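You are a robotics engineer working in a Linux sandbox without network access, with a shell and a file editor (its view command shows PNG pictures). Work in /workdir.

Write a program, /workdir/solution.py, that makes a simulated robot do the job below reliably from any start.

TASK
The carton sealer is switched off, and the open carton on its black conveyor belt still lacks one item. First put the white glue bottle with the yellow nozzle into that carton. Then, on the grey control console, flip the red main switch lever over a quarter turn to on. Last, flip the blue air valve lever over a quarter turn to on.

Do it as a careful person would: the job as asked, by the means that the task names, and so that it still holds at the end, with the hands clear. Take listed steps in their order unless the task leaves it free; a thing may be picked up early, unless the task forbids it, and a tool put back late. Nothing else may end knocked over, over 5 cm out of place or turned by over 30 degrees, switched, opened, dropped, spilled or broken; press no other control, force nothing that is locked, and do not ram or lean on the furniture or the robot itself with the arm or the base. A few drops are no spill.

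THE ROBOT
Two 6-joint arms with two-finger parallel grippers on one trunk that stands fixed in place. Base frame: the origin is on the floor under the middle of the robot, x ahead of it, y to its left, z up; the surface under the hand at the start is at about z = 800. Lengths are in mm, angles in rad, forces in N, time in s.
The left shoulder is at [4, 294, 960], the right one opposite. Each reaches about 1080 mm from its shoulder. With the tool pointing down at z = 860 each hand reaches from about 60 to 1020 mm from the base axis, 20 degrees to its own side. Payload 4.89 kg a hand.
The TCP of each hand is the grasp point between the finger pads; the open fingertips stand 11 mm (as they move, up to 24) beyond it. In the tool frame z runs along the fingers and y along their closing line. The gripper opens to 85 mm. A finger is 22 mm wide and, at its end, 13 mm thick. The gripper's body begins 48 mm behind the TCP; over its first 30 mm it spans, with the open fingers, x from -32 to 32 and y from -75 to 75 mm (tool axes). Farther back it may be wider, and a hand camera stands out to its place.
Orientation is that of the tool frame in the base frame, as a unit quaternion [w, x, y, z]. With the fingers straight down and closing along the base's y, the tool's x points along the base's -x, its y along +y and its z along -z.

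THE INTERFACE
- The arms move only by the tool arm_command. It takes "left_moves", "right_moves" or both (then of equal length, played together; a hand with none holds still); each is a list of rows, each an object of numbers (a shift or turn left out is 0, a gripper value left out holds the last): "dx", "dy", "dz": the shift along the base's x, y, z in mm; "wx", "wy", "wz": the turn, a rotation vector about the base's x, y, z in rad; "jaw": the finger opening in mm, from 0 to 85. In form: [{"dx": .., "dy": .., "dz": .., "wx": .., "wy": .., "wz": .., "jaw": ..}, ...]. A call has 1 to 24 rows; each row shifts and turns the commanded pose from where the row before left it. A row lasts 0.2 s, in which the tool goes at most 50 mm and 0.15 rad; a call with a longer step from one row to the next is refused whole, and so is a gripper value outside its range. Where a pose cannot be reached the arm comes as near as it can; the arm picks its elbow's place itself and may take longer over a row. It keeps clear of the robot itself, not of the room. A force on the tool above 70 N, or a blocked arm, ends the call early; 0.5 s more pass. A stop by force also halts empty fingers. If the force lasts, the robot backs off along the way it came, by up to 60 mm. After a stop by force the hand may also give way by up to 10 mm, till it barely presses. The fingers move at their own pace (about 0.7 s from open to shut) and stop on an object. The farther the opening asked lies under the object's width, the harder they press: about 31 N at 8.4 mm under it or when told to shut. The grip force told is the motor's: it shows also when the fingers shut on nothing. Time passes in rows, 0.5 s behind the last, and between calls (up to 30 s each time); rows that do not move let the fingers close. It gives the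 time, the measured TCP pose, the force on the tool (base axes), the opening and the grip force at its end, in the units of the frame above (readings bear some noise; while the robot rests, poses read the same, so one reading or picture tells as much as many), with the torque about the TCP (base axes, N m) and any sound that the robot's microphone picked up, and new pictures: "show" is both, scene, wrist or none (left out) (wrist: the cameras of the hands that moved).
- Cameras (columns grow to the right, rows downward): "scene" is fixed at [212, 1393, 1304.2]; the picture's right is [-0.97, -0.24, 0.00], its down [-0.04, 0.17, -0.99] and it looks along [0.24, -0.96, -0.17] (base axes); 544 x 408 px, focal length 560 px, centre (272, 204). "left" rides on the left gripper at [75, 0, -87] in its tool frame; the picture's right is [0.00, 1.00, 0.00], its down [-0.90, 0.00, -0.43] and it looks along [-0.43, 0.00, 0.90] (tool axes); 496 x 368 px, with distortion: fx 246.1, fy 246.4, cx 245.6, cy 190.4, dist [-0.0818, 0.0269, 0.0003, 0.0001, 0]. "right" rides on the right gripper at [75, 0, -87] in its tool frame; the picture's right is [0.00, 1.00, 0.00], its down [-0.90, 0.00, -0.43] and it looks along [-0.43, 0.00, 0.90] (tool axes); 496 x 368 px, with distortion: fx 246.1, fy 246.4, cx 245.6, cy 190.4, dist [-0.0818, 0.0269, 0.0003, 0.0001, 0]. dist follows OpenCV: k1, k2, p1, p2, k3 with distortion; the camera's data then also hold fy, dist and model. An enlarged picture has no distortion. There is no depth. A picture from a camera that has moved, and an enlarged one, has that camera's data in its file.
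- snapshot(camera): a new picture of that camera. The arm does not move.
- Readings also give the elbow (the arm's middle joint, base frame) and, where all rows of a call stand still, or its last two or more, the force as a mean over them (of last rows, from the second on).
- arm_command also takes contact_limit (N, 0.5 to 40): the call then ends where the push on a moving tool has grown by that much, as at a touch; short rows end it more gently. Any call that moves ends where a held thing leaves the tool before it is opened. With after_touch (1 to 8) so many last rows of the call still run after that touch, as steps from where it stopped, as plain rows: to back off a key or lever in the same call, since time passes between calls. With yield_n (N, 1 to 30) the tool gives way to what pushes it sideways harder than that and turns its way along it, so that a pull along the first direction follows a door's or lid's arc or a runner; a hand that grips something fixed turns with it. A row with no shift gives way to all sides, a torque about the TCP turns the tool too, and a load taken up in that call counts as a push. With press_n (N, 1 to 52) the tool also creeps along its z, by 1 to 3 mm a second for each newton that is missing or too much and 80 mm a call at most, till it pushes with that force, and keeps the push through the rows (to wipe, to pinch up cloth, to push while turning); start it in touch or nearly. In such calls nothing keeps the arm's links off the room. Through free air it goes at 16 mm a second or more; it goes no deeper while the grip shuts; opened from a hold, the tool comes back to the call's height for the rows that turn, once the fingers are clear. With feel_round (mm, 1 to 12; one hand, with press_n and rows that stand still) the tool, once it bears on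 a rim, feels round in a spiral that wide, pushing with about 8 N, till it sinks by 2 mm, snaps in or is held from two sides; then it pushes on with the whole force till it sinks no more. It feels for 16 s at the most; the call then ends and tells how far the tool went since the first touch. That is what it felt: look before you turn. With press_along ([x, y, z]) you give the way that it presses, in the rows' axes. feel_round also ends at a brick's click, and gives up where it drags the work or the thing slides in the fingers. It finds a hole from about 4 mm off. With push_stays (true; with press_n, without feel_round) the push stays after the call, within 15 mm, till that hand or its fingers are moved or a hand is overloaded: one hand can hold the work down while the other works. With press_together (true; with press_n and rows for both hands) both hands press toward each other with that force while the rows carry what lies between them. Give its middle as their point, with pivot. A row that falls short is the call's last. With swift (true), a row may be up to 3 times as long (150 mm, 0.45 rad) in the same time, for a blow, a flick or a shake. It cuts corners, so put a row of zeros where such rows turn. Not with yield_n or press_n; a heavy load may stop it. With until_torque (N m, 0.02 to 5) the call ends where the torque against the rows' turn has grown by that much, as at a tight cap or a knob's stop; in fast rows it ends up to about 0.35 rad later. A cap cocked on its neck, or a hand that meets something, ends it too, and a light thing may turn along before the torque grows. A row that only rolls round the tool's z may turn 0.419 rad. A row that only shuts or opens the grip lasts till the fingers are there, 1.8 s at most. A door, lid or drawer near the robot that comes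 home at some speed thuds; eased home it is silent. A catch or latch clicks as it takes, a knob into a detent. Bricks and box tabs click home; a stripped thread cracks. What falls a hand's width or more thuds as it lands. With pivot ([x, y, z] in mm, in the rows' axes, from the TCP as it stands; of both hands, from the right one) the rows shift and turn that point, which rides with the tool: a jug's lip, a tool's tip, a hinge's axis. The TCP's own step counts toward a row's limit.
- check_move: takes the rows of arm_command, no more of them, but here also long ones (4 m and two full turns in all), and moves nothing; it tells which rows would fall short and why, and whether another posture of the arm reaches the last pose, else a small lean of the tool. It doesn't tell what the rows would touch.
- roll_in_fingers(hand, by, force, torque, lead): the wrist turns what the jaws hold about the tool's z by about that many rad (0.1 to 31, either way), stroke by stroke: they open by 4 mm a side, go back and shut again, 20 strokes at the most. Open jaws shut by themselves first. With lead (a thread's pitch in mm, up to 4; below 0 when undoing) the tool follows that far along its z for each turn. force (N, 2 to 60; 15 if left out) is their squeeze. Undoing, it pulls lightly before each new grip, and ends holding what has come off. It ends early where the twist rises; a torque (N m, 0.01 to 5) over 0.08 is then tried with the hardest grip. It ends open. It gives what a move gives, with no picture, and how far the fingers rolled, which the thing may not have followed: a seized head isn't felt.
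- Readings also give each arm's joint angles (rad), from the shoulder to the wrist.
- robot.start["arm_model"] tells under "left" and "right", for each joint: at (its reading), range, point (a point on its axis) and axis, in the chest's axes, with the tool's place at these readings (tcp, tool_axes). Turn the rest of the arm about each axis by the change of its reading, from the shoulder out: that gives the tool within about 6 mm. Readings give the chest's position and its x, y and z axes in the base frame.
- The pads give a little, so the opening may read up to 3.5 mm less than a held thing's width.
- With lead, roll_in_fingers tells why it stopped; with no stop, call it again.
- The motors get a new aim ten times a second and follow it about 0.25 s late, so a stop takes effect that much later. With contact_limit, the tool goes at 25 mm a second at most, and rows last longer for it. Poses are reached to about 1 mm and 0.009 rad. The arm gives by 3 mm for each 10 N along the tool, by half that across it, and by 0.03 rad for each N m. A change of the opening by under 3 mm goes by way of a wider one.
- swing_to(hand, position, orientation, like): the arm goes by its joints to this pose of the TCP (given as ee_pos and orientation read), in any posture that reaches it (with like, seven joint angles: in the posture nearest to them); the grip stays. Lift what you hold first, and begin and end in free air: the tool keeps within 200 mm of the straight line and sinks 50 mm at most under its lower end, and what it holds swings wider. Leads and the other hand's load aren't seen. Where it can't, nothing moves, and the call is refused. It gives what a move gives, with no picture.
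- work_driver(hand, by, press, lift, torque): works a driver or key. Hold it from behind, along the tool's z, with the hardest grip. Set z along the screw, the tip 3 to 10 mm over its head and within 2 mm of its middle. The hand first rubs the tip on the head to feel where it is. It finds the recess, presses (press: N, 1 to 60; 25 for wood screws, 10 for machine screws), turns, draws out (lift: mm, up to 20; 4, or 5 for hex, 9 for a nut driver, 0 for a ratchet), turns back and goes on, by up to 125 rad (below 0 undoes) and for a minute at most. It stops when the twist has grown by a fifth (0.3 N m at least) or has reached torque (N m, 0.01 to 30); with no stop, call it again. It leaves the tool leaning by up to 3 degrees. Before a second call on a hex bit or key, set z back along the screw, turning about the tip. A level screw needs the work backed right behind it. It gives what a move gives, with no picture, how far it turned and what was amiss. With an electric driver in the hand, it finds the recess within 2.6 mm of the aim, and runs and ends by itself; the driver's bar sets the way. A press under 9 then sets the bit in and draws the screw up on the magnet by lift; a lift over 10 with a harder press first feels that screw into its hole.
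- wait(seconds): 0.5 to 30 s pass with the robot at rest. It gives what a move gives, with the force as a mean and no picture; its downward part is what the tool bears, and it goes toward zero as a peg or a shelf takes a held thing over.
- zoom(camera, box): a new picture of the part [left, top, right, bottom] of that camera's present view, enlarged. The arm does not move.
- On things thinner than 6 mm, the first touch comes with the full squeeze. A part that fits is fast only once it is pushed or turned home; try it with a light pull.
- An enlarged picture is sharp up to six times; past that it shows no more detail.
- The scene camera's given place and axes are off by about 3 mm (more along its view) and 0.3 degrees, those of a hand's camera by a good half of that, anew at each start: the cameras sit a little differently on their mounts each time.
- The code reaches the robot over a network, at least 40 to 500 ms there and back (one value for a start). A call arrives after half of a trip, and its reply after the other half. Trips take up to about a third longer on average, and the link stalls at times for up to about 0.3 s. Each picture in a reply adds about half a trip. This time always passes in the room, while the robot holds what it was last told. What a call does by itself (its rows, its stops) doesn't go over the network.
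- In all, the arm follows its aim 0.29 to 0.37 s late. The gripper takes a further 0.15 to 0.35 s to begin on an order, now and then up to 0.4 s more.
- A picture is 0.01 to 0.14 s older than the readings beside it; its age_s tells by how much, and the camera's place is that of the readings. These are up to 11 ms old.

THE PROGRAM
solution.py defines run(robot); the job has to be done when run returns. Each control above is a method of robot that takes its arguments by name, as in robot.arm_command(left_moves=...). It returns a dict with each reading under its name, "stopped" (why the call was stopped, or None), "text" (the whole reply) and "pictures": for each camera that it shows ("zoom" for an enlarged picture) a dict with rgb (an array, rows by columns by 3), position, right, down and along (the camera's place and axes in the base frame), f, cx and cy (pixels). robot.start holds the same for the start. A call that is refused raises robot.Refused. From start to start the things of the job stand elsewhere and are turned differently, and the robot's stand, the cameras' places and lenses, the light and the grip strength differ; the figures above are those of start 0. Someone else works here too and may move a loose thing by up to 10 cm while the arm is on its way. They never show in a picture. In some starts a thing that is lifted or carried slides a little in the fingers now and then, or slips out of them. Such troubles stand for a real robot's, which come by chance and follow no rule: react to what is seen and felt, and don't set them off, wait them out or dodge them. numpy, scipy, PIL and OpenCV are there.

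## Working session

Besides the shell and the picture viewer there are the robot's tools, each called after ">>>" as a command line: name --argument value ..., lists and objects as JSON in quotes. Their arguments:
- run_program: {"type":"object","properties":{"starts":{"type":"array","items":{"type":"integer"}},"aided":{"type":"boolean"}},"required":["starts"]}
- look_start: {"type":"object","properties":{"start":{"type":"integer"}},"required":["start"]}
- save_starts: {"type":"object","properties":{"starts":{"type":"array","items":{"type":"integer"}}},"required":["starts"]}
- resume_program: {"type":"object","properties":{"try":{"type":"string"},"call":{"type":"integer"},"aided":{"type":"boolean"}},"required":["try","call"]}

Start 0 reads:
time: 0.0
left_ee_pos: [361.7, 140.2, 1285.9]
left_orientation: [0.0, 0.0, 1.0, 0.0]
left_wrist_force: [-0.9, -0.1, -0.6]
left_wrist_torque: [0.02, 0.01, -0.01]
left_width: 85.4
left_finger_force: 0.1
left_joint angles: [0.415, -0.175, 0.0, 1.354, 1.18, 1.571, 0.415]
left_elbow: [-9.2, 442.9, 1381.5]
right_ee_pos: [357.9, -150.6, 1275.3]
right_orientation: [0.001, 0.0, 1.0, 0.0]
right_wrist_force: [0.2, 0.3, 0.5]
right_wrist_torque: [0.0, 0.03, -0.01]
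right_width: 85.4
right_finger_force: 0.0
right_joint angles: [0.396, -0.208, 0.0, 1.41, 1.204, 1.571, 0.394]
right_elbow: [-22.2, -446.1, 1376.7]
chest position: [-0.2, -0.1, 960.2]
chest axes: [[1.0, -0.0002, 0.0], [0.0002, 1.0, 0.0], [0.0, 0.0, 1.0]]
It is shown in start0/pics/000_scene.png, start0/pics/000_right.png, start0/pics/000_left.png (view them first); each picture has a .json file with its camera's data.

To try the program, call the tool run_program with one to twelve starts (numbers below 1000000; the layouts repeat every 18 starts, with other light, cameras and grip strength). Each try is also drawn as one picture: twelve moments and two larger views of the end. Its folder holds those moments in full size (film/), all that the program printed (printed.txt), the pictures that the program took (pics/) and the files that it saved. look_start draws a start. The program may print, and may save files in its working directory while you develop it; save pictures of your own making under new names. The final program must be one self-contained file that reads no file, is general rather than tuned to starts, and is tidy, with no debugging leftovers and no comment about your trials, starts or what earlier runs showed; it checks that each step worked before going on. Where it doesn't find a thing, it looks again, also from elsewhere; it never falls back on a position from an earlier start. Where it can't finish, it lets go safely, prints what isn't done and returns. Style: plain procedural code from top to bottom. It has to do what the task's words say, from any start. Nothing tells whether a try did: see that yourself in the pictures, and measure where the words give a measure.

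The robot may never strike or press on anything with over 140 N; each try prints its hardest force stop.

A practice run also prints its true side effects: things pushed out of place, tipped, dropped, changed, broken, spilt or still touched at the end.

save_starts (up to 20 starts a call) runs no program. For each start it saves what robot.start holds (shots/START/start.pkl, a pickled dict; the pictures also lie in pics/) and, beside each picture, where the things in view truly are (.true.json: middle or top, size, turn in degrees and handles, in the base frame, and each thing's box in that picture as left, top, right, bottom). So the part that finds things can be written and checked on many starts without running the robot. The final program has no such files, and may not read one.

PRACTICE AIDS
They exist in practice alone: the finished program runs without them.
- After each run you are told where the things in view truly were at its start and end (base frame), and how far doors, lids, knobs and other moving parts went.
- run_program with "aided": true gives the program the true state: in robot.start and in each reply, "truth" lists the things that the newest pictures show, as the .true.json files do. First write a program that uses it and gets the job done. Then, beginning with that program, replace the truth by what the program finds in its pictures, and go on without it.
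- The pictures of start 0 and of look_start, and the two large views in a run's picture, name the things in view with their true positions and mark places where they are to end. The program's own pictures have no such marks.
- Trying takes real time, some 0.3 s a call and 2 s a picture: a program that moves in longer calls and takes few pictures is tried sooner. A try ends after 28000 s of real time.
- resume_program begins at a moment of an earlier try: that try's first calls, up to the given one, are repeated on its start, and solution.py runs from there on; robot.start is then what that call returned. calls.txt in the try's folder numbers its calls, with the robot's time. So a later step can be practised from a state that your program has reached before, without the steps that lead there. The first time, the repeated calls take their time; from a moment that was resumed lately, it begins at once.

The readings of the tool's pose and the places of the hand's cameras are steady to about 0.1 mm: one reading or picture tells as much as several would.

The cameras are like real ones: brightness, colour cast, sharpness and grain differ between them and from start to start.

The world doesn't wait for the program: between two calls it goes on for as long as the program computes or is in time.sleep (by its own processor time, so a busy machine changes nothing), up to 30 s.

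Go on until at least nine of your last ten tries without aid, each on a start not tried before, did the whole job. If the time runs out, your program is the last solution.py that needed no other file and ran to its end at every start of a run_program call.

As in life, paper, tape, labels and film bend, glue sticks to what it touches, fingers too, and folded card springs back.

```bash
cd /workdir; ls -laR . | head -50; for f in start0/pics/*.json; do echo $f; cat $f; echo; done; nproc; free -g; python3 -c "import cv2, numpy, scipy; print(cv2.__version__, numpy.__version__, scipy.__version__)"; pip list 2>/dev/null
```

```text
.:
total 16
drwxr-xr-x  4 agent agent 4096 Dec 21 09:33 .
drwxr-xr-x 22 root  root  4096 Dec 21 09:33 ..
drwxr-xr-x  2 agent agent 4096 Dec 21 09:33 pics
drwxr-xr-x  3 agent agent 4096 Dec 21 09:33 start0

./pics:
total 8
drwxr-xr-x 2 agent agent 4096 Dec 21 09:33 .
drwxr-xr-x 4 agent agent 4096 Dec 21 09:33 ..

./start0:
total 12
drwxr-xr-x 3 agent agent 4096 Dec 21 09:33 .
drwxr-xr-x 4 agent agent 4096 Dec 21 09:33 ..
drwxr-xr-x 2 agent agent 4096 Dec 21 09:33 pics

./start0/pics:
total 808
drwxr-xr-x 2 agent agent   4096 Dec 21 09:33 .
drwxr-xr-x 3 agent agent   4096 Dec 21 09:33 ..
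-rw-r--r-- 1 agent agent    269 Jan  1  1970 000_left.json
-rw-r--r-- 1 agent agent 234755 Jan  1  1970 000_left.png
-rw-r--r-- 1 agent agent    274 Jan  1  1970 000_right.json
-rw-r--r-- 1 agent agent 233236 Jan  1  1970 000_right.png
-rw-r--r-- 1 agent agent    198 Jan  1  1970 000_scene.json
-rw-r--r-- 1 agent agent 333069 Jan  1  1970 000_scene.png
start0/pics/000_left.json
{"position": [286.8, 140.6, 1373.7], "right": [0.0002, 1.0, -0.0026], "down": [0.903, 0.001, 0.4295], "along": [0.4295, -0.0024, -0.903], "f": 246.1, "cx": 245.6, "cy": 190.4, "fy": 246.4, "dist": [-0.0818, 0.0269, 0.0003, 0.0001, 0], "model": "radial", "age_s": 0.088}
start0/pics/000_right.json
{"position": [281.8, -151.2, 1362.0], "right": [-0.0008, 1.0, -0.0026], "down": [0.9022, 0.0018, 0.4313], "along": [0.4313, -0.0019, -0.9022], "f": 246.1, "cx": 245.6, "cy": 190.4, "fy": 246.4, "dist": [-0.0818, 0.0269, 0.0003, 0.0001, 0], "model": "radial", "age_s": 0.075}
start0/pics/000_scene.json
{"position": [212.0, 1393.0, 1304.2], "right": [-0.9698, -0.2439, 0.0], "down": [-0.0418, 0.1663, -0.9852], "along": [0.2403, -0.9554, -0.1714], "f": 560.5, "cx": 272.0, "cy": 204.0, "age_s": 0.097}
2
               total        used        free      shared  buff/cache   available
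Mem:               3           0           3           0           0           3
Swap:              0           0           0
4.12.0 2.3.5 1.16.1
```

View /workdir/start0/pics/000_scene.png

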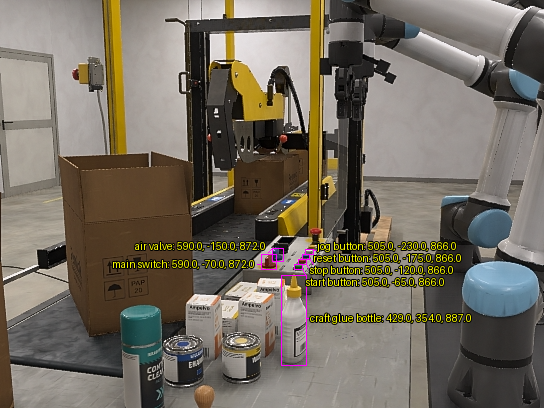

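View /workdir/start0/pics/000_left.png

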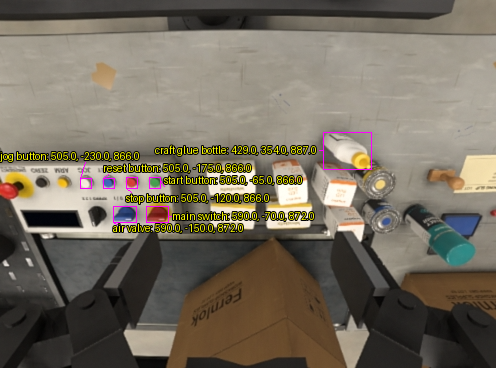

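View /workdir/start0/pics/000_right.png

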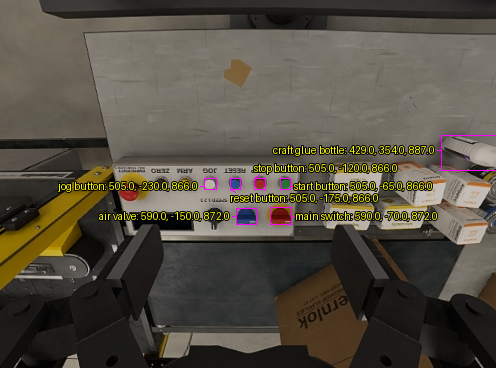

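>>> save_starts --starts '[0,1,2,3,4,5,6,7,8,9,10,11,12,13,14,15,16,17]'

```text
shots/0: start.pkl, pics/000_scene.true.json, pics/000_right.true.json, pics/000_left.true.json
shots/1: start.pkl, pics/000_scene.true.json, pics/000_right.true.json, pics/000_left.true.json
shots/2: start.pkl, pics/000_scene.true.json, pics/000_right.true.json, pics/000_left.true.json
shots/3: start.pkl, pics/000_scene.true.json, pics/000_right.true.json, pics/000_left.true.json
shots/4: start.pkl, pics/000_scene.true.json, pics/000_right.true.json, pics/000_left.true.json
shots/5: start.pkl, pics/000_scene.true.json, pics/000_right.true.json, pics/000_left.true.json
shots/6: start.pkl, pics/000_scene.true.json, pics/000_right.true.json, pics/000_left.true.json
shots/7: start.pkl, pics/000_scene.true.json, pics/000_right.true.json, pics/000_left.true.json
shots/8: start.pkl, pics/000_scene.true.json, pics/000_right.true.json, pics/000_left.true.json
shots/9: start.pkl, pics/000_scene.true.json, pics/000_right.true.json, pics/000_left.true.json
shots/10: start.pkl, pics/000_scene.true.json, pics/000_right.true.json, pics/000_left.true.json
shots/11: start.pkl, pics/000_scene.true.json, pics/000_right.true.json, pics/000_left.true.json
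shots/12: start.pkl, pics/000_scene.true.json, pics/000_right.true.json, pics/000_left.true.json
shots/13: start.pkl, pics/000_scene.true.json, pics/000_right.true.json, pics/000_left.true.json
shots/14: start.pkl, pics/000_scene.true.json, pics/000_right.true.json, pics/000_left.true.json
shots/15: start.pkl, pics/000_scene.true.json, pics/000_right.true.json, pics/000_left.true.json
shots/16: start.pkl, pics/000_scene.true.json, pics/000_right.true.json, pics/000_left.true.json
shots/17: start.pkl, pics/000_scene.true.json, pics/000_right.true.json, pics/000_left.true.json
```

```bash
cd /workdir; ls -R shots/0; for f in shots/0/pics/*.true.json; do echo $f; cat $f; echo; done; python3 -c "
import pickle
d=pickle.load(open('shots/0/start.pkl','rb'))
for k,v in d.items():
    if k=='pictures':
        for c,p in v.items(): print(c,{a:(b if a!='rgb' else b.shape) for a,b in p.items()})
    else: print(k,repr(v))
"
```

```text
shots/0:
pics
start.pkl

shots/0/pics:
000_left.json
000_left.png
000_left.true.json
000_right.json
000_right.png
000_right.true.json
000_scene.json
000_scene.png
000_scene.true.json
shots/0/pics/000_left.true.json
{"time_s": 0.0, "things": [{"name": "craft glue bottle", "centre": [429.0, 354.0, 887.0], "size": [66.0, 42.0, 175.0], "yaw": 78.0, "tilt": 0, "foot_top_z": [800.0, 975.0], "box": [323, 132, 371, 169]}, {"name": "main switch", "centre": [590.0, -70.0, 872.0], "handles": [[590.0, -70.0, 881.0]], "moves": "turns", "axis": [0.0, 0.0, -1.0], "pivot": [590.0, -70.0, 860.0], "now": 0.0, "shut_open": [0.0, 90.0], "box": [146, 206, 168, 222]}, {"name": "air valve", "centre": [590.0, -150.0, 872.0], "handles": [[590.0, -150.0, 881.0]], "moves": "turns", "axis": [0.0, 0.0, -1.0], "pivot": [590.0, -150.0, 860.0], "now": 0.0, "shut_open": [0.0, 90.0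], "box": [113, 206, 136, 222]}, {"name": "reset button", "centre": [505.0, -175.0, 866.0], "handles": [[505.0, -175.0, 872.0]], "moves": "slides", "axis": [0.0, 0.0, -1.0], "now": -0.0, "shut_open": [0.0, 5.0], "box": [103, 178, 114, 188]}, {"name": "stop button", "centre": [505.0, -120.0, 866.0], "handles": [[505.0, -120.0, 872.0]], "moves": "slides", "axis": [0.0, 0.0, -1.0], "now": -0.0, "shut_open": [0.0, 5.0], "box": [126, 177, 137, 188]}, {"name": "jog button", "centre": [505.0, -230.0, 866.0], "handles": [[505.0, -230.0, 872.0]], "moves": "slides", "axis": [0.0, 0.0, -1.0], "now": -0.0, "shut_open": [0.0, 5.0], "box": [80, 178, 91, 188]}, {"name": "start button", "centre": [505.0, -65.0, 866.0], "handles": [[505.0, -65.0, 872.0]], "moves": "slides", "axis": [0.0, 0.0, -1.0], "now": -0.0, "shut_open": [0.0, 5.0], "box": [149, 177, 160, 188]}]}
shots/0/pics/000_right.true.json
{"time_s": 0.0, "things": [{"name": "craft glue bottle", "centre": [429.0, 354.0, 887.0], "size": [66.0, 42.0, 175.0], "yaw": 78.0, "tilt": 0, "foot_top_z": [800.0, 975.0], "box": [441, 135, 504, 170]}, {"name": "main switch", "centre": [590.0, -70.0, 872.0], "handles": [[590.0, -70.0, 881.0]], "moves": "turns", "axis": [0.0, 0.0, -1.0], "pivot": [590.0, -70.0, 860.0], "now": 0.0, "shut_open": [0.0, 90.0], "box": [270, 207, 291, 224]}, {"name": "air valve", "centre": [590.0, -150.0, 872.0], "handles": [[590.0, -150.0, 881.0]], "moves": "turns", "axis": [0.0, 0.0, -1.0], "pivot": [590.0, -150.0, 860.0], "now": 0.0, "shut_open": [0.0, 90.0], "box": [236, 208, 256, 224]}, {"name": "reset button", "centre": [505.0, -175.0, 866.0], "handles": [[505.0, -175.0, 872.0]], "moves": "slides", "axis": [0.0, 0.0, -1.0], "now": -0.0, "shut_open": [0.0, 5.0], "box": [230, 178, 240, 189]}, {"name": "stop button",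 "centre": [505.0, -120.0, 866.0], "handles": [[505.0, -120.0, 872.0]], "moves": "slides", "axis": [0.0, 0.0, -1.0], "now": -0.0, "shut_open": [0.0, 5.0], "box": [254, 178, 265, 189]}, {"name": "jog button", "centre": [505.0, -230.0, 866.0], "handles": [[505.0, -230.0, 872.0]], "moves": "slides", "axis": [0.0, 0.0, -1.0], "now": -0.0, "shut_open": [0.0, 5.0], "box": [204, 178, 216, 189]}, {"name": "start button", "centre": [505.0, -65.0, 866.0], "handles": [[505.0, -65.0, 872.0]], "moves": "slides", "axis": [0.0, 0.0, -1.0], "now": -0.0, "shut_open": [0.0, 5.0], "box": [280, 178, 290, 189]}]}
shots/0/pics/000_scene.true.json
{"time_s": 0.0, "things": [{"name": "craft glue bottle", "centre": [429.0, 354.0, 887.0], "size": [66.0, 42.0, 175.0], "yaw": 78.0, "tilt": 0, "foot_top_z": [800.0, 975.0], "box": [281, 275, 306, 365]}, {"name": "main switch", "centre": [590.0, -70.0, 872.0], "handles": [[590.0, -70.0, 881.0]], "moves": "turns", "axis": [0.0, 0.0, -1.0], "pivot": [590.0, -70.0, 860.0], "now": 0.0, "shut_open": [0.0, 90.0], "box": [261, 254, 276, 269]}, {"name": "air valve", "centre": [590.0, -150.0, 872.0], "handles": [[590.0, -150.0, 881.0]], "moves": "turns", "axis": [0.0, 0.0, -1.0], "pivot": [590.0, -150.0, 860.0], "now": 0.0, "shut_open": [0.0, 90.0], "box": [272, 248, 283, 261]}, {"name": "reset button", "centre": [505.0, -175.0, 866.0], "handles": [[505.0, -175.0, 872.0]], "moves": "slides", "axis": [0.0, 0.0, -1.0], "now": -0.0, "shut_open": [0.0, 5.0], "box": [302, 254, 309, 259]}, {"name": "stop button", "centre": [505.0, -120.0, 866.0], "handles": [[505.0, -120.0, 872.0]], "moves": "slides", "axis": [0.0, 0.0, -1.0], "now": -0.0, "shut_open": [0.0, 5.0], "box": [298, 259, 306, 264]}, {"name": "jog button", "centre": [505.0, -230.0, 866.0], "handles": [[505.0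, -230.0, 872.0]], "moves": "slides", "axis": [0.0, 0.0, -1.0], "now": -0.0, "shut_open": [0.0, 5.0], "box": [305, 249, 313, 254]}, {"name": "start button", "centre": [505.0, -65.0, 866.0], "handles": [[505.0, -65.0, 872.0]], "moves": "slides", "axis": [0.0, 0.0, -1.0], "now": -0.0, "shut_open": [0.0, 5.0], "box": [294, 264, 302, 269]}]}
stopped None
text 'time: 0.0\nleft_ee_pos: [361.7, 140.2, 1285.9]\nleft_orientation: [0.0, 0.0, 1.0, 0.0]\nleft_wrist_force: [-0.9, -0.1, -0.6]\nleft_wrist_torque: [0.02, 0.01, -0.01]\nleft_width: 85.4\nleft_finger_force: 0.1\nleft_joint angles: [0.415, -0.175, 0.0, 1.354, 1.18, 1.571, 0.415]\nleft_elbow: [-9.2, 442.9, 1381.5]\nright_ee_pos: [357.9, -150.6, 1275.3]\nright_orientation: [0.001, 0.0, 1.0, 0.0]\nright_wrist_force: [0.2, 0.3, 0.5]\nright_wrist_torque: [0.0, 0.03, -0.01]\nright_width: 85.4\nright_finger_force: 0.0\nright_joint angles: [0.396, -0.208, 0.0, 1.41, 1.204, 1.571, 0.394]\nright_elbow: [-22.2, -446.1, 1376.7]\nchest position: [-0.2, -0.1, 960.2]\nchest axes: [[1.0, -0.0002, 0.0], [0.0002, 1.0, 0.0], [0.0, 0.0, 1.0]]'
time 0.0
left_ee_pos [361.7, 140.2, 1285.9]
left_orientation [0.0, 0.0, 1.0, 0.0]
left_wrist_force [-0.9, -0.1, -0.6]
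left_wrist_torque [0.02, 0.01, -0.01]
left_width 85.4
left_finger_force 0.1
left_joint angles [0.415, -0.175, 0.0, 1.354, 1.18, 1.571, 0.415]
left_elbow [-9.2, 442.9, 1381.5]
right_ee_pos [357.9, -150.6, 1275.3]
right_orientation [0.001, 0.0, 1.0, 0.0]
right_wrist_force [0.2, 0.3, 0.5]
right_wrist_torque [0.0, 0.03, -0.01]
right_width 85.4
right_finger_force 0.0
right_joint angles [0.396, -0.208, 0.0, 1.41, 1.204, 1.571, 0.394]
right_elbow [-22.2, -446.1, 1376.7]
chest position [-0.2, -0.1, 960.2]
chest axes [[1.0, -0.0002, 0.0], [0.0002, 1.0, 0.0], [0.0, 0.0, 1.0]]
scene {'position': array([ 212. , 1393. , 1304.2]), 'right': array([-0.9698, -0.2439,  0.    ]), 'down': array([-0.0418,  0.1663, -0.9852]), 'along': array([ 0.2403, -0.9554, -0.1714]), 'f': 560.5, 'cx': 272.0, 'cy': 204.0, 'age_s': 0.097, 'rgb': (408, 544, 3)}
right {'position': array([ 281.8, -151.2, 1362. ]), 'right': array([-8.0e-04,  1.0e+00, -2.6e-03]), 'down': array([0.9022, 0.0018, 0.4313]), 'along': array([ 0.4313, -0.0019, -0.9022]), 'f': 246.1, 'cx': 245.6, 'cy': 190.4, 'fy': 246.4, 'dist': array([-0.0818,  0.0269,  0.0003,  0.0001,  0.    ]), 'model': 'radial', 'age_s': 0.075, 'rgb': (368, 496, 3)}
left {'position': array([ 286.8,  140.6, 1373.7]), 'right': array([ 2.0e-04,  1.0e+00, -2.6e-03]), 'down': array([0.903 , 0.001 , 0.4295]), 'along': array([ 0.4295, -0.0024, -0.903 ]), 'f': 246.1, 'cx': 245.6, 'cy': 190.4, 'fy': 246.4, 'dist': array([-0.0818,  0.0269,  0.0003,  0.0001,  0.    ]), 'model': 'radial', 'age_s': 0.088, 'rgb': (368, 496, 3)}
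arm_model {'left': {'at': [0.41556, -0.17401, 0.0, 1.35368, 1.17984, 1.57062, 0.41539], 'range': [[-2.96706, 2.96706], [-1.65806, 1.95477], [0.0, 0.0], [0.03491, 2.86234], [-1.15192, 4.76475], [-2.96706, 2.96706], [-3.05433, 3.05433]], 'point': [[60.0, 420.0, 0.0], [4.3, 293.7, 0.0], [4.3, 293.7, 0.0], [-10.2, 443.3, 418.6], [321.4, 297.0, 568.0], [270.1, 180.8, 568.0], [361.6, 140.4, 468.0]], 'axis': [[0.0, 0.0, -1.0], [0.4037, 0.9149, 0.0], [0.0, 0.0, 0.0], [0.4037, 0.9149, 0.0], [-0.4037, -0.9149, 0.0], [0.9149, -0.4037, 0.0002], [-0.0001, 0.0003, 1.0]], 'slides': [False, False, False, False, False, False, False], 'tcp': [361.6, 140.4, 326.0], 'tool_axes': [[-1.0, 0.0002, -0.0001], [0.0002, 1.0, -0.0003], [0.0001, -0.0003, -1.0]]}, 'right': {'at': [0.39549, -0.20752, 0.0, 1.4097, 1.2041, 1.57167, 0.39497], 'range': [[-2.96706, 2.96706], [-1.65806, 1.95477], [0.0, 0.0], [0.03491, 2.86234], [-1.15192, 4.76475], [-2.96706, 2.96706], [-3.05433, 3.05433]], 'point': [[60.0, -420.0, 0.0], [6.8, -292.7, 0.0], [6.8, -292.7, 0.0], [-23.5, -447.3, 415.9], [314.0, -306.4, 557.1], [265.0, -189.2, 557.1], [357.5, -150.7, 457.3]], 'axis': [[0.0, 0.0, 1.0], [-0.3853, 0.9228, 0.0], [0.0, 0.0, 0.0], [-0.3853, 0.9228, 0.0], [0.3853, -0.9228, 0.0], [-0.9228, -0.3853, -0.0019], [0.0021, -0.0001, -1.0]], 'slides': [False, False, False, False, False, False, False], 'tcp': [357.8, -150.7, 315.3], 'tool_axes': [[-1.0, -0.0004, -0.0021], [-0.0004, 1.0, -0.0001], [0.0021, -0.0001, -1.0]]}}
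```

```bash
cd /workdir; mkdir -p view; cat > summ.py <<'E'
import pickle,json,numpy as np,cv2,sys
for s in range(18):
    d=pickle.load(open(f'shots/{s}/start.pkl','rb'))
    T={}
    for c in ['scene','left','right']:
        for t in json.load(open(f'shots/{s}/pics/000_{c}.true.json'))['things']: T[t['name']]=t
    b=T.get('craft glue bottle')
    print(s,d['left_ee_pos'],d['right_ee_pos'],d['chest position'],d['pictures']['scene']['position'])
    for n,t in T.items():
        if 'button' in n and 'start' not in n and 'jog' not in n: continue
        print('    ',n,{k:v for k,v in t.items() if k in('centre','size','yaw','foot_top_z','now','axis','shut_open')})
for c in ['scene','left','right']:
    for k in range(3):
        ims=[pickle.load(open(f'shots/{s}/start.pkl','rb'))['pictures'][c]['rgb'].copy() for s in range(6*k,6*k+6)]
        for i,im in enumerate(ims): cv2.putText(im,str(6*k+i),(5,25),0,0.9,(255,255,0),2)
        m=np.vstack([np.hstack(ims[:3]),np.hstack(ims[3:])])
        cv2.imwrite(f'view/{c}{k}.png',m[...,::-1])
E
python3 summ.py
```

```text
0 [361.7, 140.2, 1285.9] [357.9, -150.6, 1275.3] [-0.2, -0.1, 960.2] [ 212.  1393.  1304.2]
     craft glue bottle {'centre': [429.0, 354.0, 887.0], 'size': [66.0, 42.0, 175.0], 'yaw': 78.0, 'foot_top_z': [800.0, 975.0]}
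     main switch {'centre': [590.0, -70.0, 872.0], 'axis': [0.0, 0.0, -1.0], 'now': 0.0, 'shut_open': [0.0, 90.0]}
     air valve {'centre': [590.0, -150.0, 872.0], 'axis': [0.0, 0.0, -1.0], 'now': 0.0, 'shut_open': [0.0, 90.0]}
     jog button {'centre': [505.0, -230.0, 866.0], 'axis': [0.0, 0.0, -1.0], 'now': -0.0, 'shut_open': [0.0, 5.0]}
     start button {'centre': [505.0, -65.0, 866.0], 'axis': [0.0, 0.0, -1.0], 'now': -0.0, 'shut_open': [0.0, 5.0]}
1 [359.5, 145.6, 1296.1] [436.8, -185.3, 1253.2] [-0.2, -0.2, 959.9] [ 594.9 1173.  1310.6]
     craft glue bottle {'centre': [388.0, 417.0, 887.0], 'size': [66.0, 42.0, 175.0], 'yaw': 3.0, 'foot_top_z': [800.0, 975.0]}
     main switch {'centre': [590.0, -120.0, 872.0], 'axis': [0.0, 0.0, -1.0], 'now': 0.0, 'shut_open': [0.0, 90.0]}
     air valve {'centre': [590.0, -200.0, 872.0], 'axis': [0.0, 0.0, -1.0], 'now': 0.0, 'shut_open': [0.0, 90.0]}
     start button {'centre': [505.0, -115.0, 866.0], 'axis': [0.0, 0.0, -1.0], 'now': -0.0, 'shut_open': [0.0, 5.0]}
     jog button {'centre': [505.0, -280.0, 866.0], 'axis': [0.0, 0.0, -1.0], 'now': -0.0, 'shut_open': [0.0, 5.0]}
     speed dial {'centre': [590.0, -275.0, 872.0], 'axis': [0.0, 0.0, -1.0], 'now': 45.0, 'shut_open': [0.0, 90.0]}
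     back flap of the open carton {'centre': [826.0, -98.0, 1120.0], 'axis': [-0.15, 0.99, 0.0], 'now': -3.0, 'shut_open': [90.0, 0.0]}
2 [351.3, 164.7, 1300.6] [344.4, -179.0, 1295.5] [0.1, 0.1, 960.1] [ 545.5 1079.7 1514.8]
     craft glue bottle {'centre': [301.0, 348.0, 887.0], 'size': [66.0, 42.0, 175.0], 'yaw': -165.0, 'foot_top_z': [800.0, 975.0]}
     main switch {'centre': [640.0, -120.0, 872.0], 'axis': [0.0, 0.0, -1.0], 'now': 0.0, 'shut_open': [0.0, 90.0]}
     air valve {'centre': [640.0, -200.0, 872.0], 'axis': [0.0, 0.0, -1.0], 'now': 0.0, 'shut_open': [0.0, 90.0]}
3 [356.0, 153.8, 1308.7] [361.5, -141.1, 1277.4] [-0.1, 0.1, 960.1] [ 230.5  964.7 1422.9]
     craft glue bottle {'centre': [430.0, 96.0, 887.0], 'size': [66.0, 42.0, 175.0], 'yaw': 10.0, 'foot_top_z': [800.0, 975.0]}
     main switch {'centre': [640.0, -70.0, 872.0], 'axis': [0.0, 0.0, -1.0], 'now': 0.0, 'shut_open': [0.0, 90.0]}
     air valve {'centre': [640.0, -150.0, 872.0], 'axis': [0.0, 0.0, -1.0], 'now': 0.0, 'shut_open': [0.0, 90.0]}
4 [420.4, 219.3, 1253.1] [374.3, -102.4, 1319.7] [0.1, -0.0, 960.1] [  -59.6 -1063.4  1350.9]
     craft glue bottle {'centre': [377.0, 535.0, 887.0], 'size': [66.0, 42.0, 175.0], 'yaw': 54.0, 'foot_top_z': [800.0, 975.0]}
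     main switch {'centre': [640.0, -20.0, 872.0], 'axis': [0.0, 0.0, -1.0], 'now': 0.0, 'shut_open': [0.0, 90.0]}
     air valve {'centre': [640.0, -100.0, 872.0], 'axis': [0.0, 0.0, -1.0], 'now': 0.0, 'shut_open': [0.0, 90.0]}
     light bulb box {'centre': [555.0, 301.0, 859.0], 'size': [62.0, 62.0, 118.0], 'yaw': -82.0, 'foot_top_z': [800.0, 918.0]}
5 [349.9, 167.7, 1298.7] [350.6, -166.0, 1293.9] [-0.3, -0.1, 959.9] [ 512.4 1054.1 1453.6]
     craft glue bottle {'centre': [381.0, 25.0, 887.0], 'size': [66.0, 42.0, 175.0], 'yaw': -23.0, 'foot_top_z': [800.0, 975.0]}
     main switch {'centre': [640.0, -20.0, 872.0], 'axis': [0.0, 0.0, -1.0], 'now': 0.0, 'shut_open': [0.0, 90.0]}
     air valve {'centre': [640.0, -100.0, 872.0], 'axis': [0.0, 0.0, -1.0], 'now': 0.0, 'shut_open': [0.0, 90.0]}
6 [485.4, 280.3, 1252.9] [365.2, -131.6, 1281.8] [0.2, -0.1, 960.0] [ 236.2 -730.5 1453. ]
     craft glue bottle {'centre': [315.0, 476.0, 887.0], 'size': [66.0, 42.0, 175.0], 'yaw': -140.0, 'foot_top_z': [800.0, 975.0]}
     main switch {'centre': [640.0, -20.0, 872.0], 'axis': [0.0, 0.0, -1.0], 'now': 0.0, 'shut_open': [0.0, 90.0]}
     air valve {'centre': [640.0, -100.0, 872.0], 'axis': [0.0, 0.0, -1.0], 'now': 0.0, 'shut_open': [0.0, 90.0]}
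     front flap of the open carton {'centre': [800.0, 256.0, 1120.0], 'axis': [-0.32, 0.95, 0.0], 'now': -2.0, 'shut_open': [90.0, 0.0]}
     light bulb box {'centre': [560.0, 404.0, 859.0], 'size': [62.0, 62.0, 118.0], 'yaw': -96.0, 'foot_top_z': [800.0, 918.0]}
     trailing flap of the open carton {'centre': [858.0, 460.0, 1115.0], 'axis': [0.95, 0.32, 0.0], 'now': 3.0, 'shut_open': [90.0, 0.0]}
     box of wood screws {'centre': [560.0, 174.0, 826.0], 'size': [112.0, 72.0, 52.0], 'yaw': -87.0, 'foot_top_z': [800.0, 852.0]}
7 [360.4, 144.1, 1275.8] [321.1, -217.9, 1338.3] [0.1, 0.1, 960.1] [  -37.7 -1152.3  1549.7]
     craft glue bottle {'centre': [379.0, 3.0, 887.0], 'size': [66.0, 42.0, 175.0], 'yaw': -87.0, 'foot_top_z': [800.0, 975.0]}
     main switch {'centre': [590.0, -70.0, 872.0], 'axis': [0.0, 0.0, -1.0], 'now': 0.0, 'shut_open': [0.0, 90.0]}
     air valve {'centre': [590.0, -150.0, 872.0], 'axis': [0.0, 0.0, -1.0], 'now': 0.0, 'shut_open': [0.0, 90.0]}
     light bulb box {'centre': [474.0, 190.0, 859.0], 'size': [62.0, 62.0, 118.0], 'yaw': -82.0, 'foot_top_z': [800.0, 918.0]}
     trailing flap of the open carton {'centre': [749.0, 13.0, 1115.0], 'axis': [-0.05, 1.0, 0.0], 'now': 3.0, 'shut_open': [90.0, 0.0]}
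8 [372.7, 108.7, 1323.2] [420.1, -219.4, 1276.9] [-0.1, -0.1, 960.0] [-216.2 1098.4 1398.7]
     craft glue bottle {'centre': [386.0, 229.0, 887.0], 'size': [66.0, 42.0, 175.0], 'yaw': 143.0, 'foot_top_z': [800.0, 975.0]}
     main switch {'centre': [590.0, -70.0, 872.0], 'axis': [0.0, 0.0, -1.0], 'now': 0.0, 'shut_open': [0.0, 90.0]}
     air valve {'centre': [590.0, -150.0, 872.0], 'axis': [0.0, 0.0, -1.0], 'now': 0.0, 'shut_open': [0.0, 90.0]}
     trailing flap of the open carton {'centre': [753.0, -54.0, 1115.0], 'axis': [0.01, 1.0, 0.0], 'now': 3.0, 'shut_open': [90.0, 0.0]}
     jog button {'centre': [505.0, -230.0, 866.0], 'axis': [0.0, 0.0, -1.0], 'now': -0.0, 'shut_open': [0.0, 5.0]}
     speed dial {'centre': [590.0, -225.0, 872.0], 'axis': [0.0, 0.0, -1.0], 'now': 45.0, 'shut_open': [0.0, 90.0]}
     front emergency stop {'centre': [515.0, -405.0, 886.0], 'axis': [0.0, 0.0, -1.0], 'now': 0.0, 'shut_open': [0.0, 8.0]}
     start button {'centre': [505.0, -65.0, 866.0], 'axis': [0.0, 0.0, -1.0], 'now': -0.0, 'shut_open': [0.0, 5.0]}
9 [350.4, 167.1, 1329.8] [512.6, -281.9, 1229.4] [-0.1, 0.1, 960.0] [ 258.  1357.1 1432.6]
     craft glue bottle {'centre': [299.0, 274.0, 887.0], 'size': [66.0, 42.0, 175.0], 'yaw': -8.0, 'foot_top_z': [800.0, 975.0]}
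     main switch {'centre': [590.0, -70.0, 872.0], 'axis': [0.0, 0.0, -1.0], 'now': 0.0, 'shut_open': [0.0, 90.0]}
     air valve {'centre': [590.0, -150.0, 872.0], 'axis': [0.0, 0.0, -1.0], 'now': 0.0, 'shut_open': [0.0, 90.0]}
     front emergency stop {'centre': [515.0, -405.0, 886.0], 'axis': [0.0, 0.0, -1.0], 'now': 0.0, 'shut_open': [0.0, 8.0]}
     jog button {'centre': [505.0, -230.0, 866.0], 'axis': [0.0, 0.0, -1.0], 'now': -0.0, 'shut_open': [0.0, 5.0]}
     speed dial {'centre': [590.0, -225.0, 872.0], 'axis': [0.0, 0.0, -1.0], 'now': 45.0, 'shut_open': [0.0, 90.0]}
     leading flap of the open carton {'centre': [848.0, -82.0, 1113.0], 'axis': [-0.85, 0.53, 0.0], 'now': 17.0, 'shut_open': [90.0, 0.0]}
     start button {'centre': [505.0, -65.0, 866.0], 'axis': [0.0, 0.0, -1.0], 'now': -0.0, 'shut_open': [0.0, 5.0]}
10 [371.6, 111.7, 1309.1] [354.8, -157.0, 1276.8] [-0.0, -0.1, 960.0] [1308.2 1051.3 1656.9]
     craft glue bottle {'centre': [389.0, 185.0, 887.0], 'size': [66.0, 42.0, 175.0], 'yaw': 118.0, 'foot_top_z': [800.0, 975.0]}
     main switch {'centre': [590.0, -70.0, 872.0], 'axis': [0.0, 0.0, -1.0], 'now': 0.0, 'shut_open': [0.0, 90.0]}
     air valve {'centre': [590.0, -150.0, 872.0], 'axis': [0.0, 0.0, -1.0], 'now': 0.0, 'shut_open': [0.0, 90.0]}
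     jog button {'centre': [505.0, -230.0, 866.0], 'axis': [0.0, 0.0, -1.0], 'now': -0.0, 'shut_open': [0.0, 5.0]}
     start button {'centre': [505.0, -65.0, 866.0], 'axis': [0.0, 0.0, -1.0], 'now': -0.0, 'shut_open': [0.0, 5.0]}
11 [367.7, 123.9, 1332.8] [355.0, -156.6, 1282.6] [0.1, -0.1, 960.1] [ -298.1 -1424.8  1413.3]
     craft glue bottle {'centre': [394.0, 261.0, 887.0], 'size': [66.0, 42.0, 175.0], 'yaw': -56.0, 'foot_top_z': [800.0, 975.0]}
     main switch {'centre': [640.0, -70.0, 872.0], 'axis': [0.0, 0.0, -1.0], 'now': 0.0, 'shut_open': [0.0, 90.0]}
     air valve {'centre': [640.0, -150.0, 872.0], 'axis': [0.0, 0.0, -1.0], 'now': 0.0, 'shut_open': [0.0, 90.0]}
12 [364.5, 133.3, 1295.5] [383.3, -281.7, 1296.0] [-0.0, 0.0, 960.1] [-5.0000e-01 -1.1941e+03  1.4703e+03]
     craft glue bottle {'centre': [356.0, 291.0, 887.0], 'size': [66.0, 42.0, 175.0], 'yaw': 88.0, 'foot_top_z': [800.0, 975.0]}
     main switch {'centre': [590.0, -120.0, 872.0], 'axis': [0.0, 0.0, -1.0], 'now': 0.0, 'shut_open': [0.0, 90.0]}
     air valve {'centre': [590.0, -200.0, 872.0], 'axis': [0.0, 0.0, -1.0], 'now': 0.0, 'shut_open': [0.0, 90.0]}
     jog button {'centre': [505.0, -280.0, 866.0], 'axis': [0.0, 0.0, -1.0], 'now': -0.0, 'shut_open': [0.0, 5.0]}
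     light bulb box {'centre': [473.0, 140.0, 859.0], 'size': [62.0, 62.0, 118.0], 'yaw': -82.0, 'foot_top_z': [800.0, 918.0]}
13 [489.9, 272.2, 1253.0] [378.5, -85.8, 1302.8] [-0.0, -0.0, 960.0] [ 534.6 1088.6 1446.7]
     craft glue bottle {'centre': [384.0, 449.0, 887.0], 'size': [66.0, 42.0, 175.0], 'yaw': 19.0, 'foot_top_z': [800.0, 975.0]}
     main switch {'centre': [590.0, -20.0, 872.0], 'axis': [0.0, 0.0, -1.0], 'now': 0.0, 'shut_open': [0.0, 90.0]}
     air valve {'centre': [590.0, -100.0, 872.0], 'axis': [0.0, 0.0, -1.0], 'now': 0.0, 'shut_open': [0.0, 90.0]}
     back flap of the open carton {'centre': [734.0, 309.0, 1120.0], 'axis': [-0.2, 0.98, 0.0], 'now': -3.0, 'shut_open': [90.0, 0.0]}
     light bulb box {'centre': [610.0, 441.0, 859.0], 'size': [62.0, 62.0, 118.0], 'yaw': -86.0, 'foot_top_z': [800.0, 918.0]}
     leading flap of the open carton {'centre': [821.0, 491.0, 1113.0], 'axis': [0.98, 0.2, 0.0], 'now': 17.0, 'shut_open': [90.0, 0.0]}
     trailing flap of the open carton {'centre': [888.0, 161.0, 1115.0], 'axis': [-0.98, -0.2, 0.0], 'now': 3.0, 'shut_open': [90.0, 0.0]}
     box of wood screws {'centre': [605.0, 311.0, 826.0], 'size': [112.0, 72.0, 52.0], 'yaw': -88.0, 'foot_top_z': [800.0, 852.0]}
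14 [360.5, 144.3, 1320.0] [350.7, -166.4, 1319.1] [0.1, -0.1, 960.1] [ 620.  1103.2 1332. ]
     craft glue bottle {'centre': [364.0, 144.0, 887.0], 'size': [66.0, 42.0, 175.0], 'yaw': -121.0, 'foot_top_z': [800.0, 975.0]}
     main switch {'centre': [590.0, -70.0, 872.0], 'axis': [0.0, 0.0, -1.0], 'now': 0.0, 'shut_open': [0.0, 90.0]}
     air valve {'centre': [590.0, -150.0, 872.0], 'axis': [0.0, 0.0, -1.0], 'now': 0.0, 'shut_open': [0.0, 90.0]}
15 [357.7, 150.7, 1283.1] [358.7, -148.1, 1317.3] [-0.0, 0.1, 960.1] [ 401.1 1087.5 1304. ]
     craft glue bottle {'centre': [382.0, 360.0, 887.0], 'size': [66.0, 42.0, 175.0], 'yaw': 73.0, 'foot_top_z': [800.0, 975.0]}
     main switch {'centre': [590.0, -70.0, 872.0], 'axis': [0.0, 0.0, -1.0], 'now': 0.0, 'shut_open': [0.0, 90.0]}
     air valve {'centre': [590.0, -150.0, 872.0], 'axis': [0.0, 0.0, -1.0], 'now': 0.0, 'shut_open': [0.0, 90.0]}
16 [375.4, 99.0, 1253.0] [354.4, -157.9, 1315.0] [0.0, -0.1, 960.0] [1005.5  941.4 1441.9]
     craft glue bottle {'centre': [250.0, 217.0, 887.0], 'size': [66.0, 42.0, 175.0], 'yaw': 140.0, 'foot_top_z': [800.0, 975.0]}
     main switch {'centre': [590.0, -70.0, 872.0], 'axis': [0.0, 0.0, -1.0], 'now': 0.0, 'shut_open': [0.0, 90.0]}
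     air valve {'centre': [590.0, -150.0, 872.0], 'axis': [0.0, 0.0, -1.0], 'now': 0.0, 'shut_open': [0.0, 90.0]}
     light bulb box {'centre': [505.0, 239.0, 859.0], 'size': [62.0, 62.0, 118.0], 'yaw': -82.0, 'foot_top_z': [800.0, 918.0]}
     start button {'centre': [505.0, -65.0, 866.0], 'axis': [0.0, 0.0, -1.0], 'now': -0.0, 'shut_open': [0.0, 5.0]}
     box of wood screws {'centre': [510.0, 109.0, 826.0], 'size': [112.0, 72.0, 52.0], 'yaw': -87.0, 'foot_top_z': [800.0, 852.0]}
17 [368.0, 122.1, 1253.0] [512.8, -282.2, 1229.5] [0.1, -0.2, 959.9] [ 883.6  942.  1438. ]
     craft glue bottle {'centre': [299.0, 252.0, 887.0], 'size': [66.0, 42.0, 175.0], 'yaw': 68.0, 'foot_top_z': [800.0, 975.0]}
     main switch {'centre': [590.0, -20.0, 872.0], 'axis': [0.0, 0.0, -1.0], 'now': 0.0, 'shut_open': [0.0, 90.0]}
     air valve {'centre': [590.0, -100.0, 872.0], 'axis': [0.0, 0.0, -1.0], 'now': 0.0, 'shut_open': [0.0, 90.0]}
     front emergency stop {'centre': [515.0, -355.0, 886.0], 'axis': [0.0, 0.0, -1.0], 'now': 0.0, 'shut_open': [0.0, 8.0]}
     trailing flap of the open carton {'centre': [843.0, -141.0, 1115.0], 'axis': [-0.96, 0.29, 0.0], 'now': 3.0, 'shut_open': [90.0, 0.0]}
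     jog button {'centre': [505.0, -180.0, 866.0], 'axis': [0.0, 0.0, -1.0], 'now': -0.0, 'shut_open': [0.0, 5.0]}
     speed dial {'centre': [590.0, -175.0, 872.0], 'axis': [0.0, 0.0, -1.0], 'now': 45.0, 'shut_open': [0.0, 90.0]}
     light bulb box {'centre': [505.0, 216.0, 859.0], 'size': [62.0, 62.0, 118.0], 'yaw': -82.0, 'foot_top_z': [800.0, 918.0]}
     start button {'centre': [505.0, -15.0, 866.0], 'axis': [0.0, 0.0, -1.0], 'now': -0.0, 'shut_open': [0.0, 5.0]}
     back flap of the open carton {'centre': [778.0, 62.0, 1120.0], 'axis': [0.29, 0.96, 0.0], 'now': -3.0, 'shut_open': [90.0, 0.0]}
```

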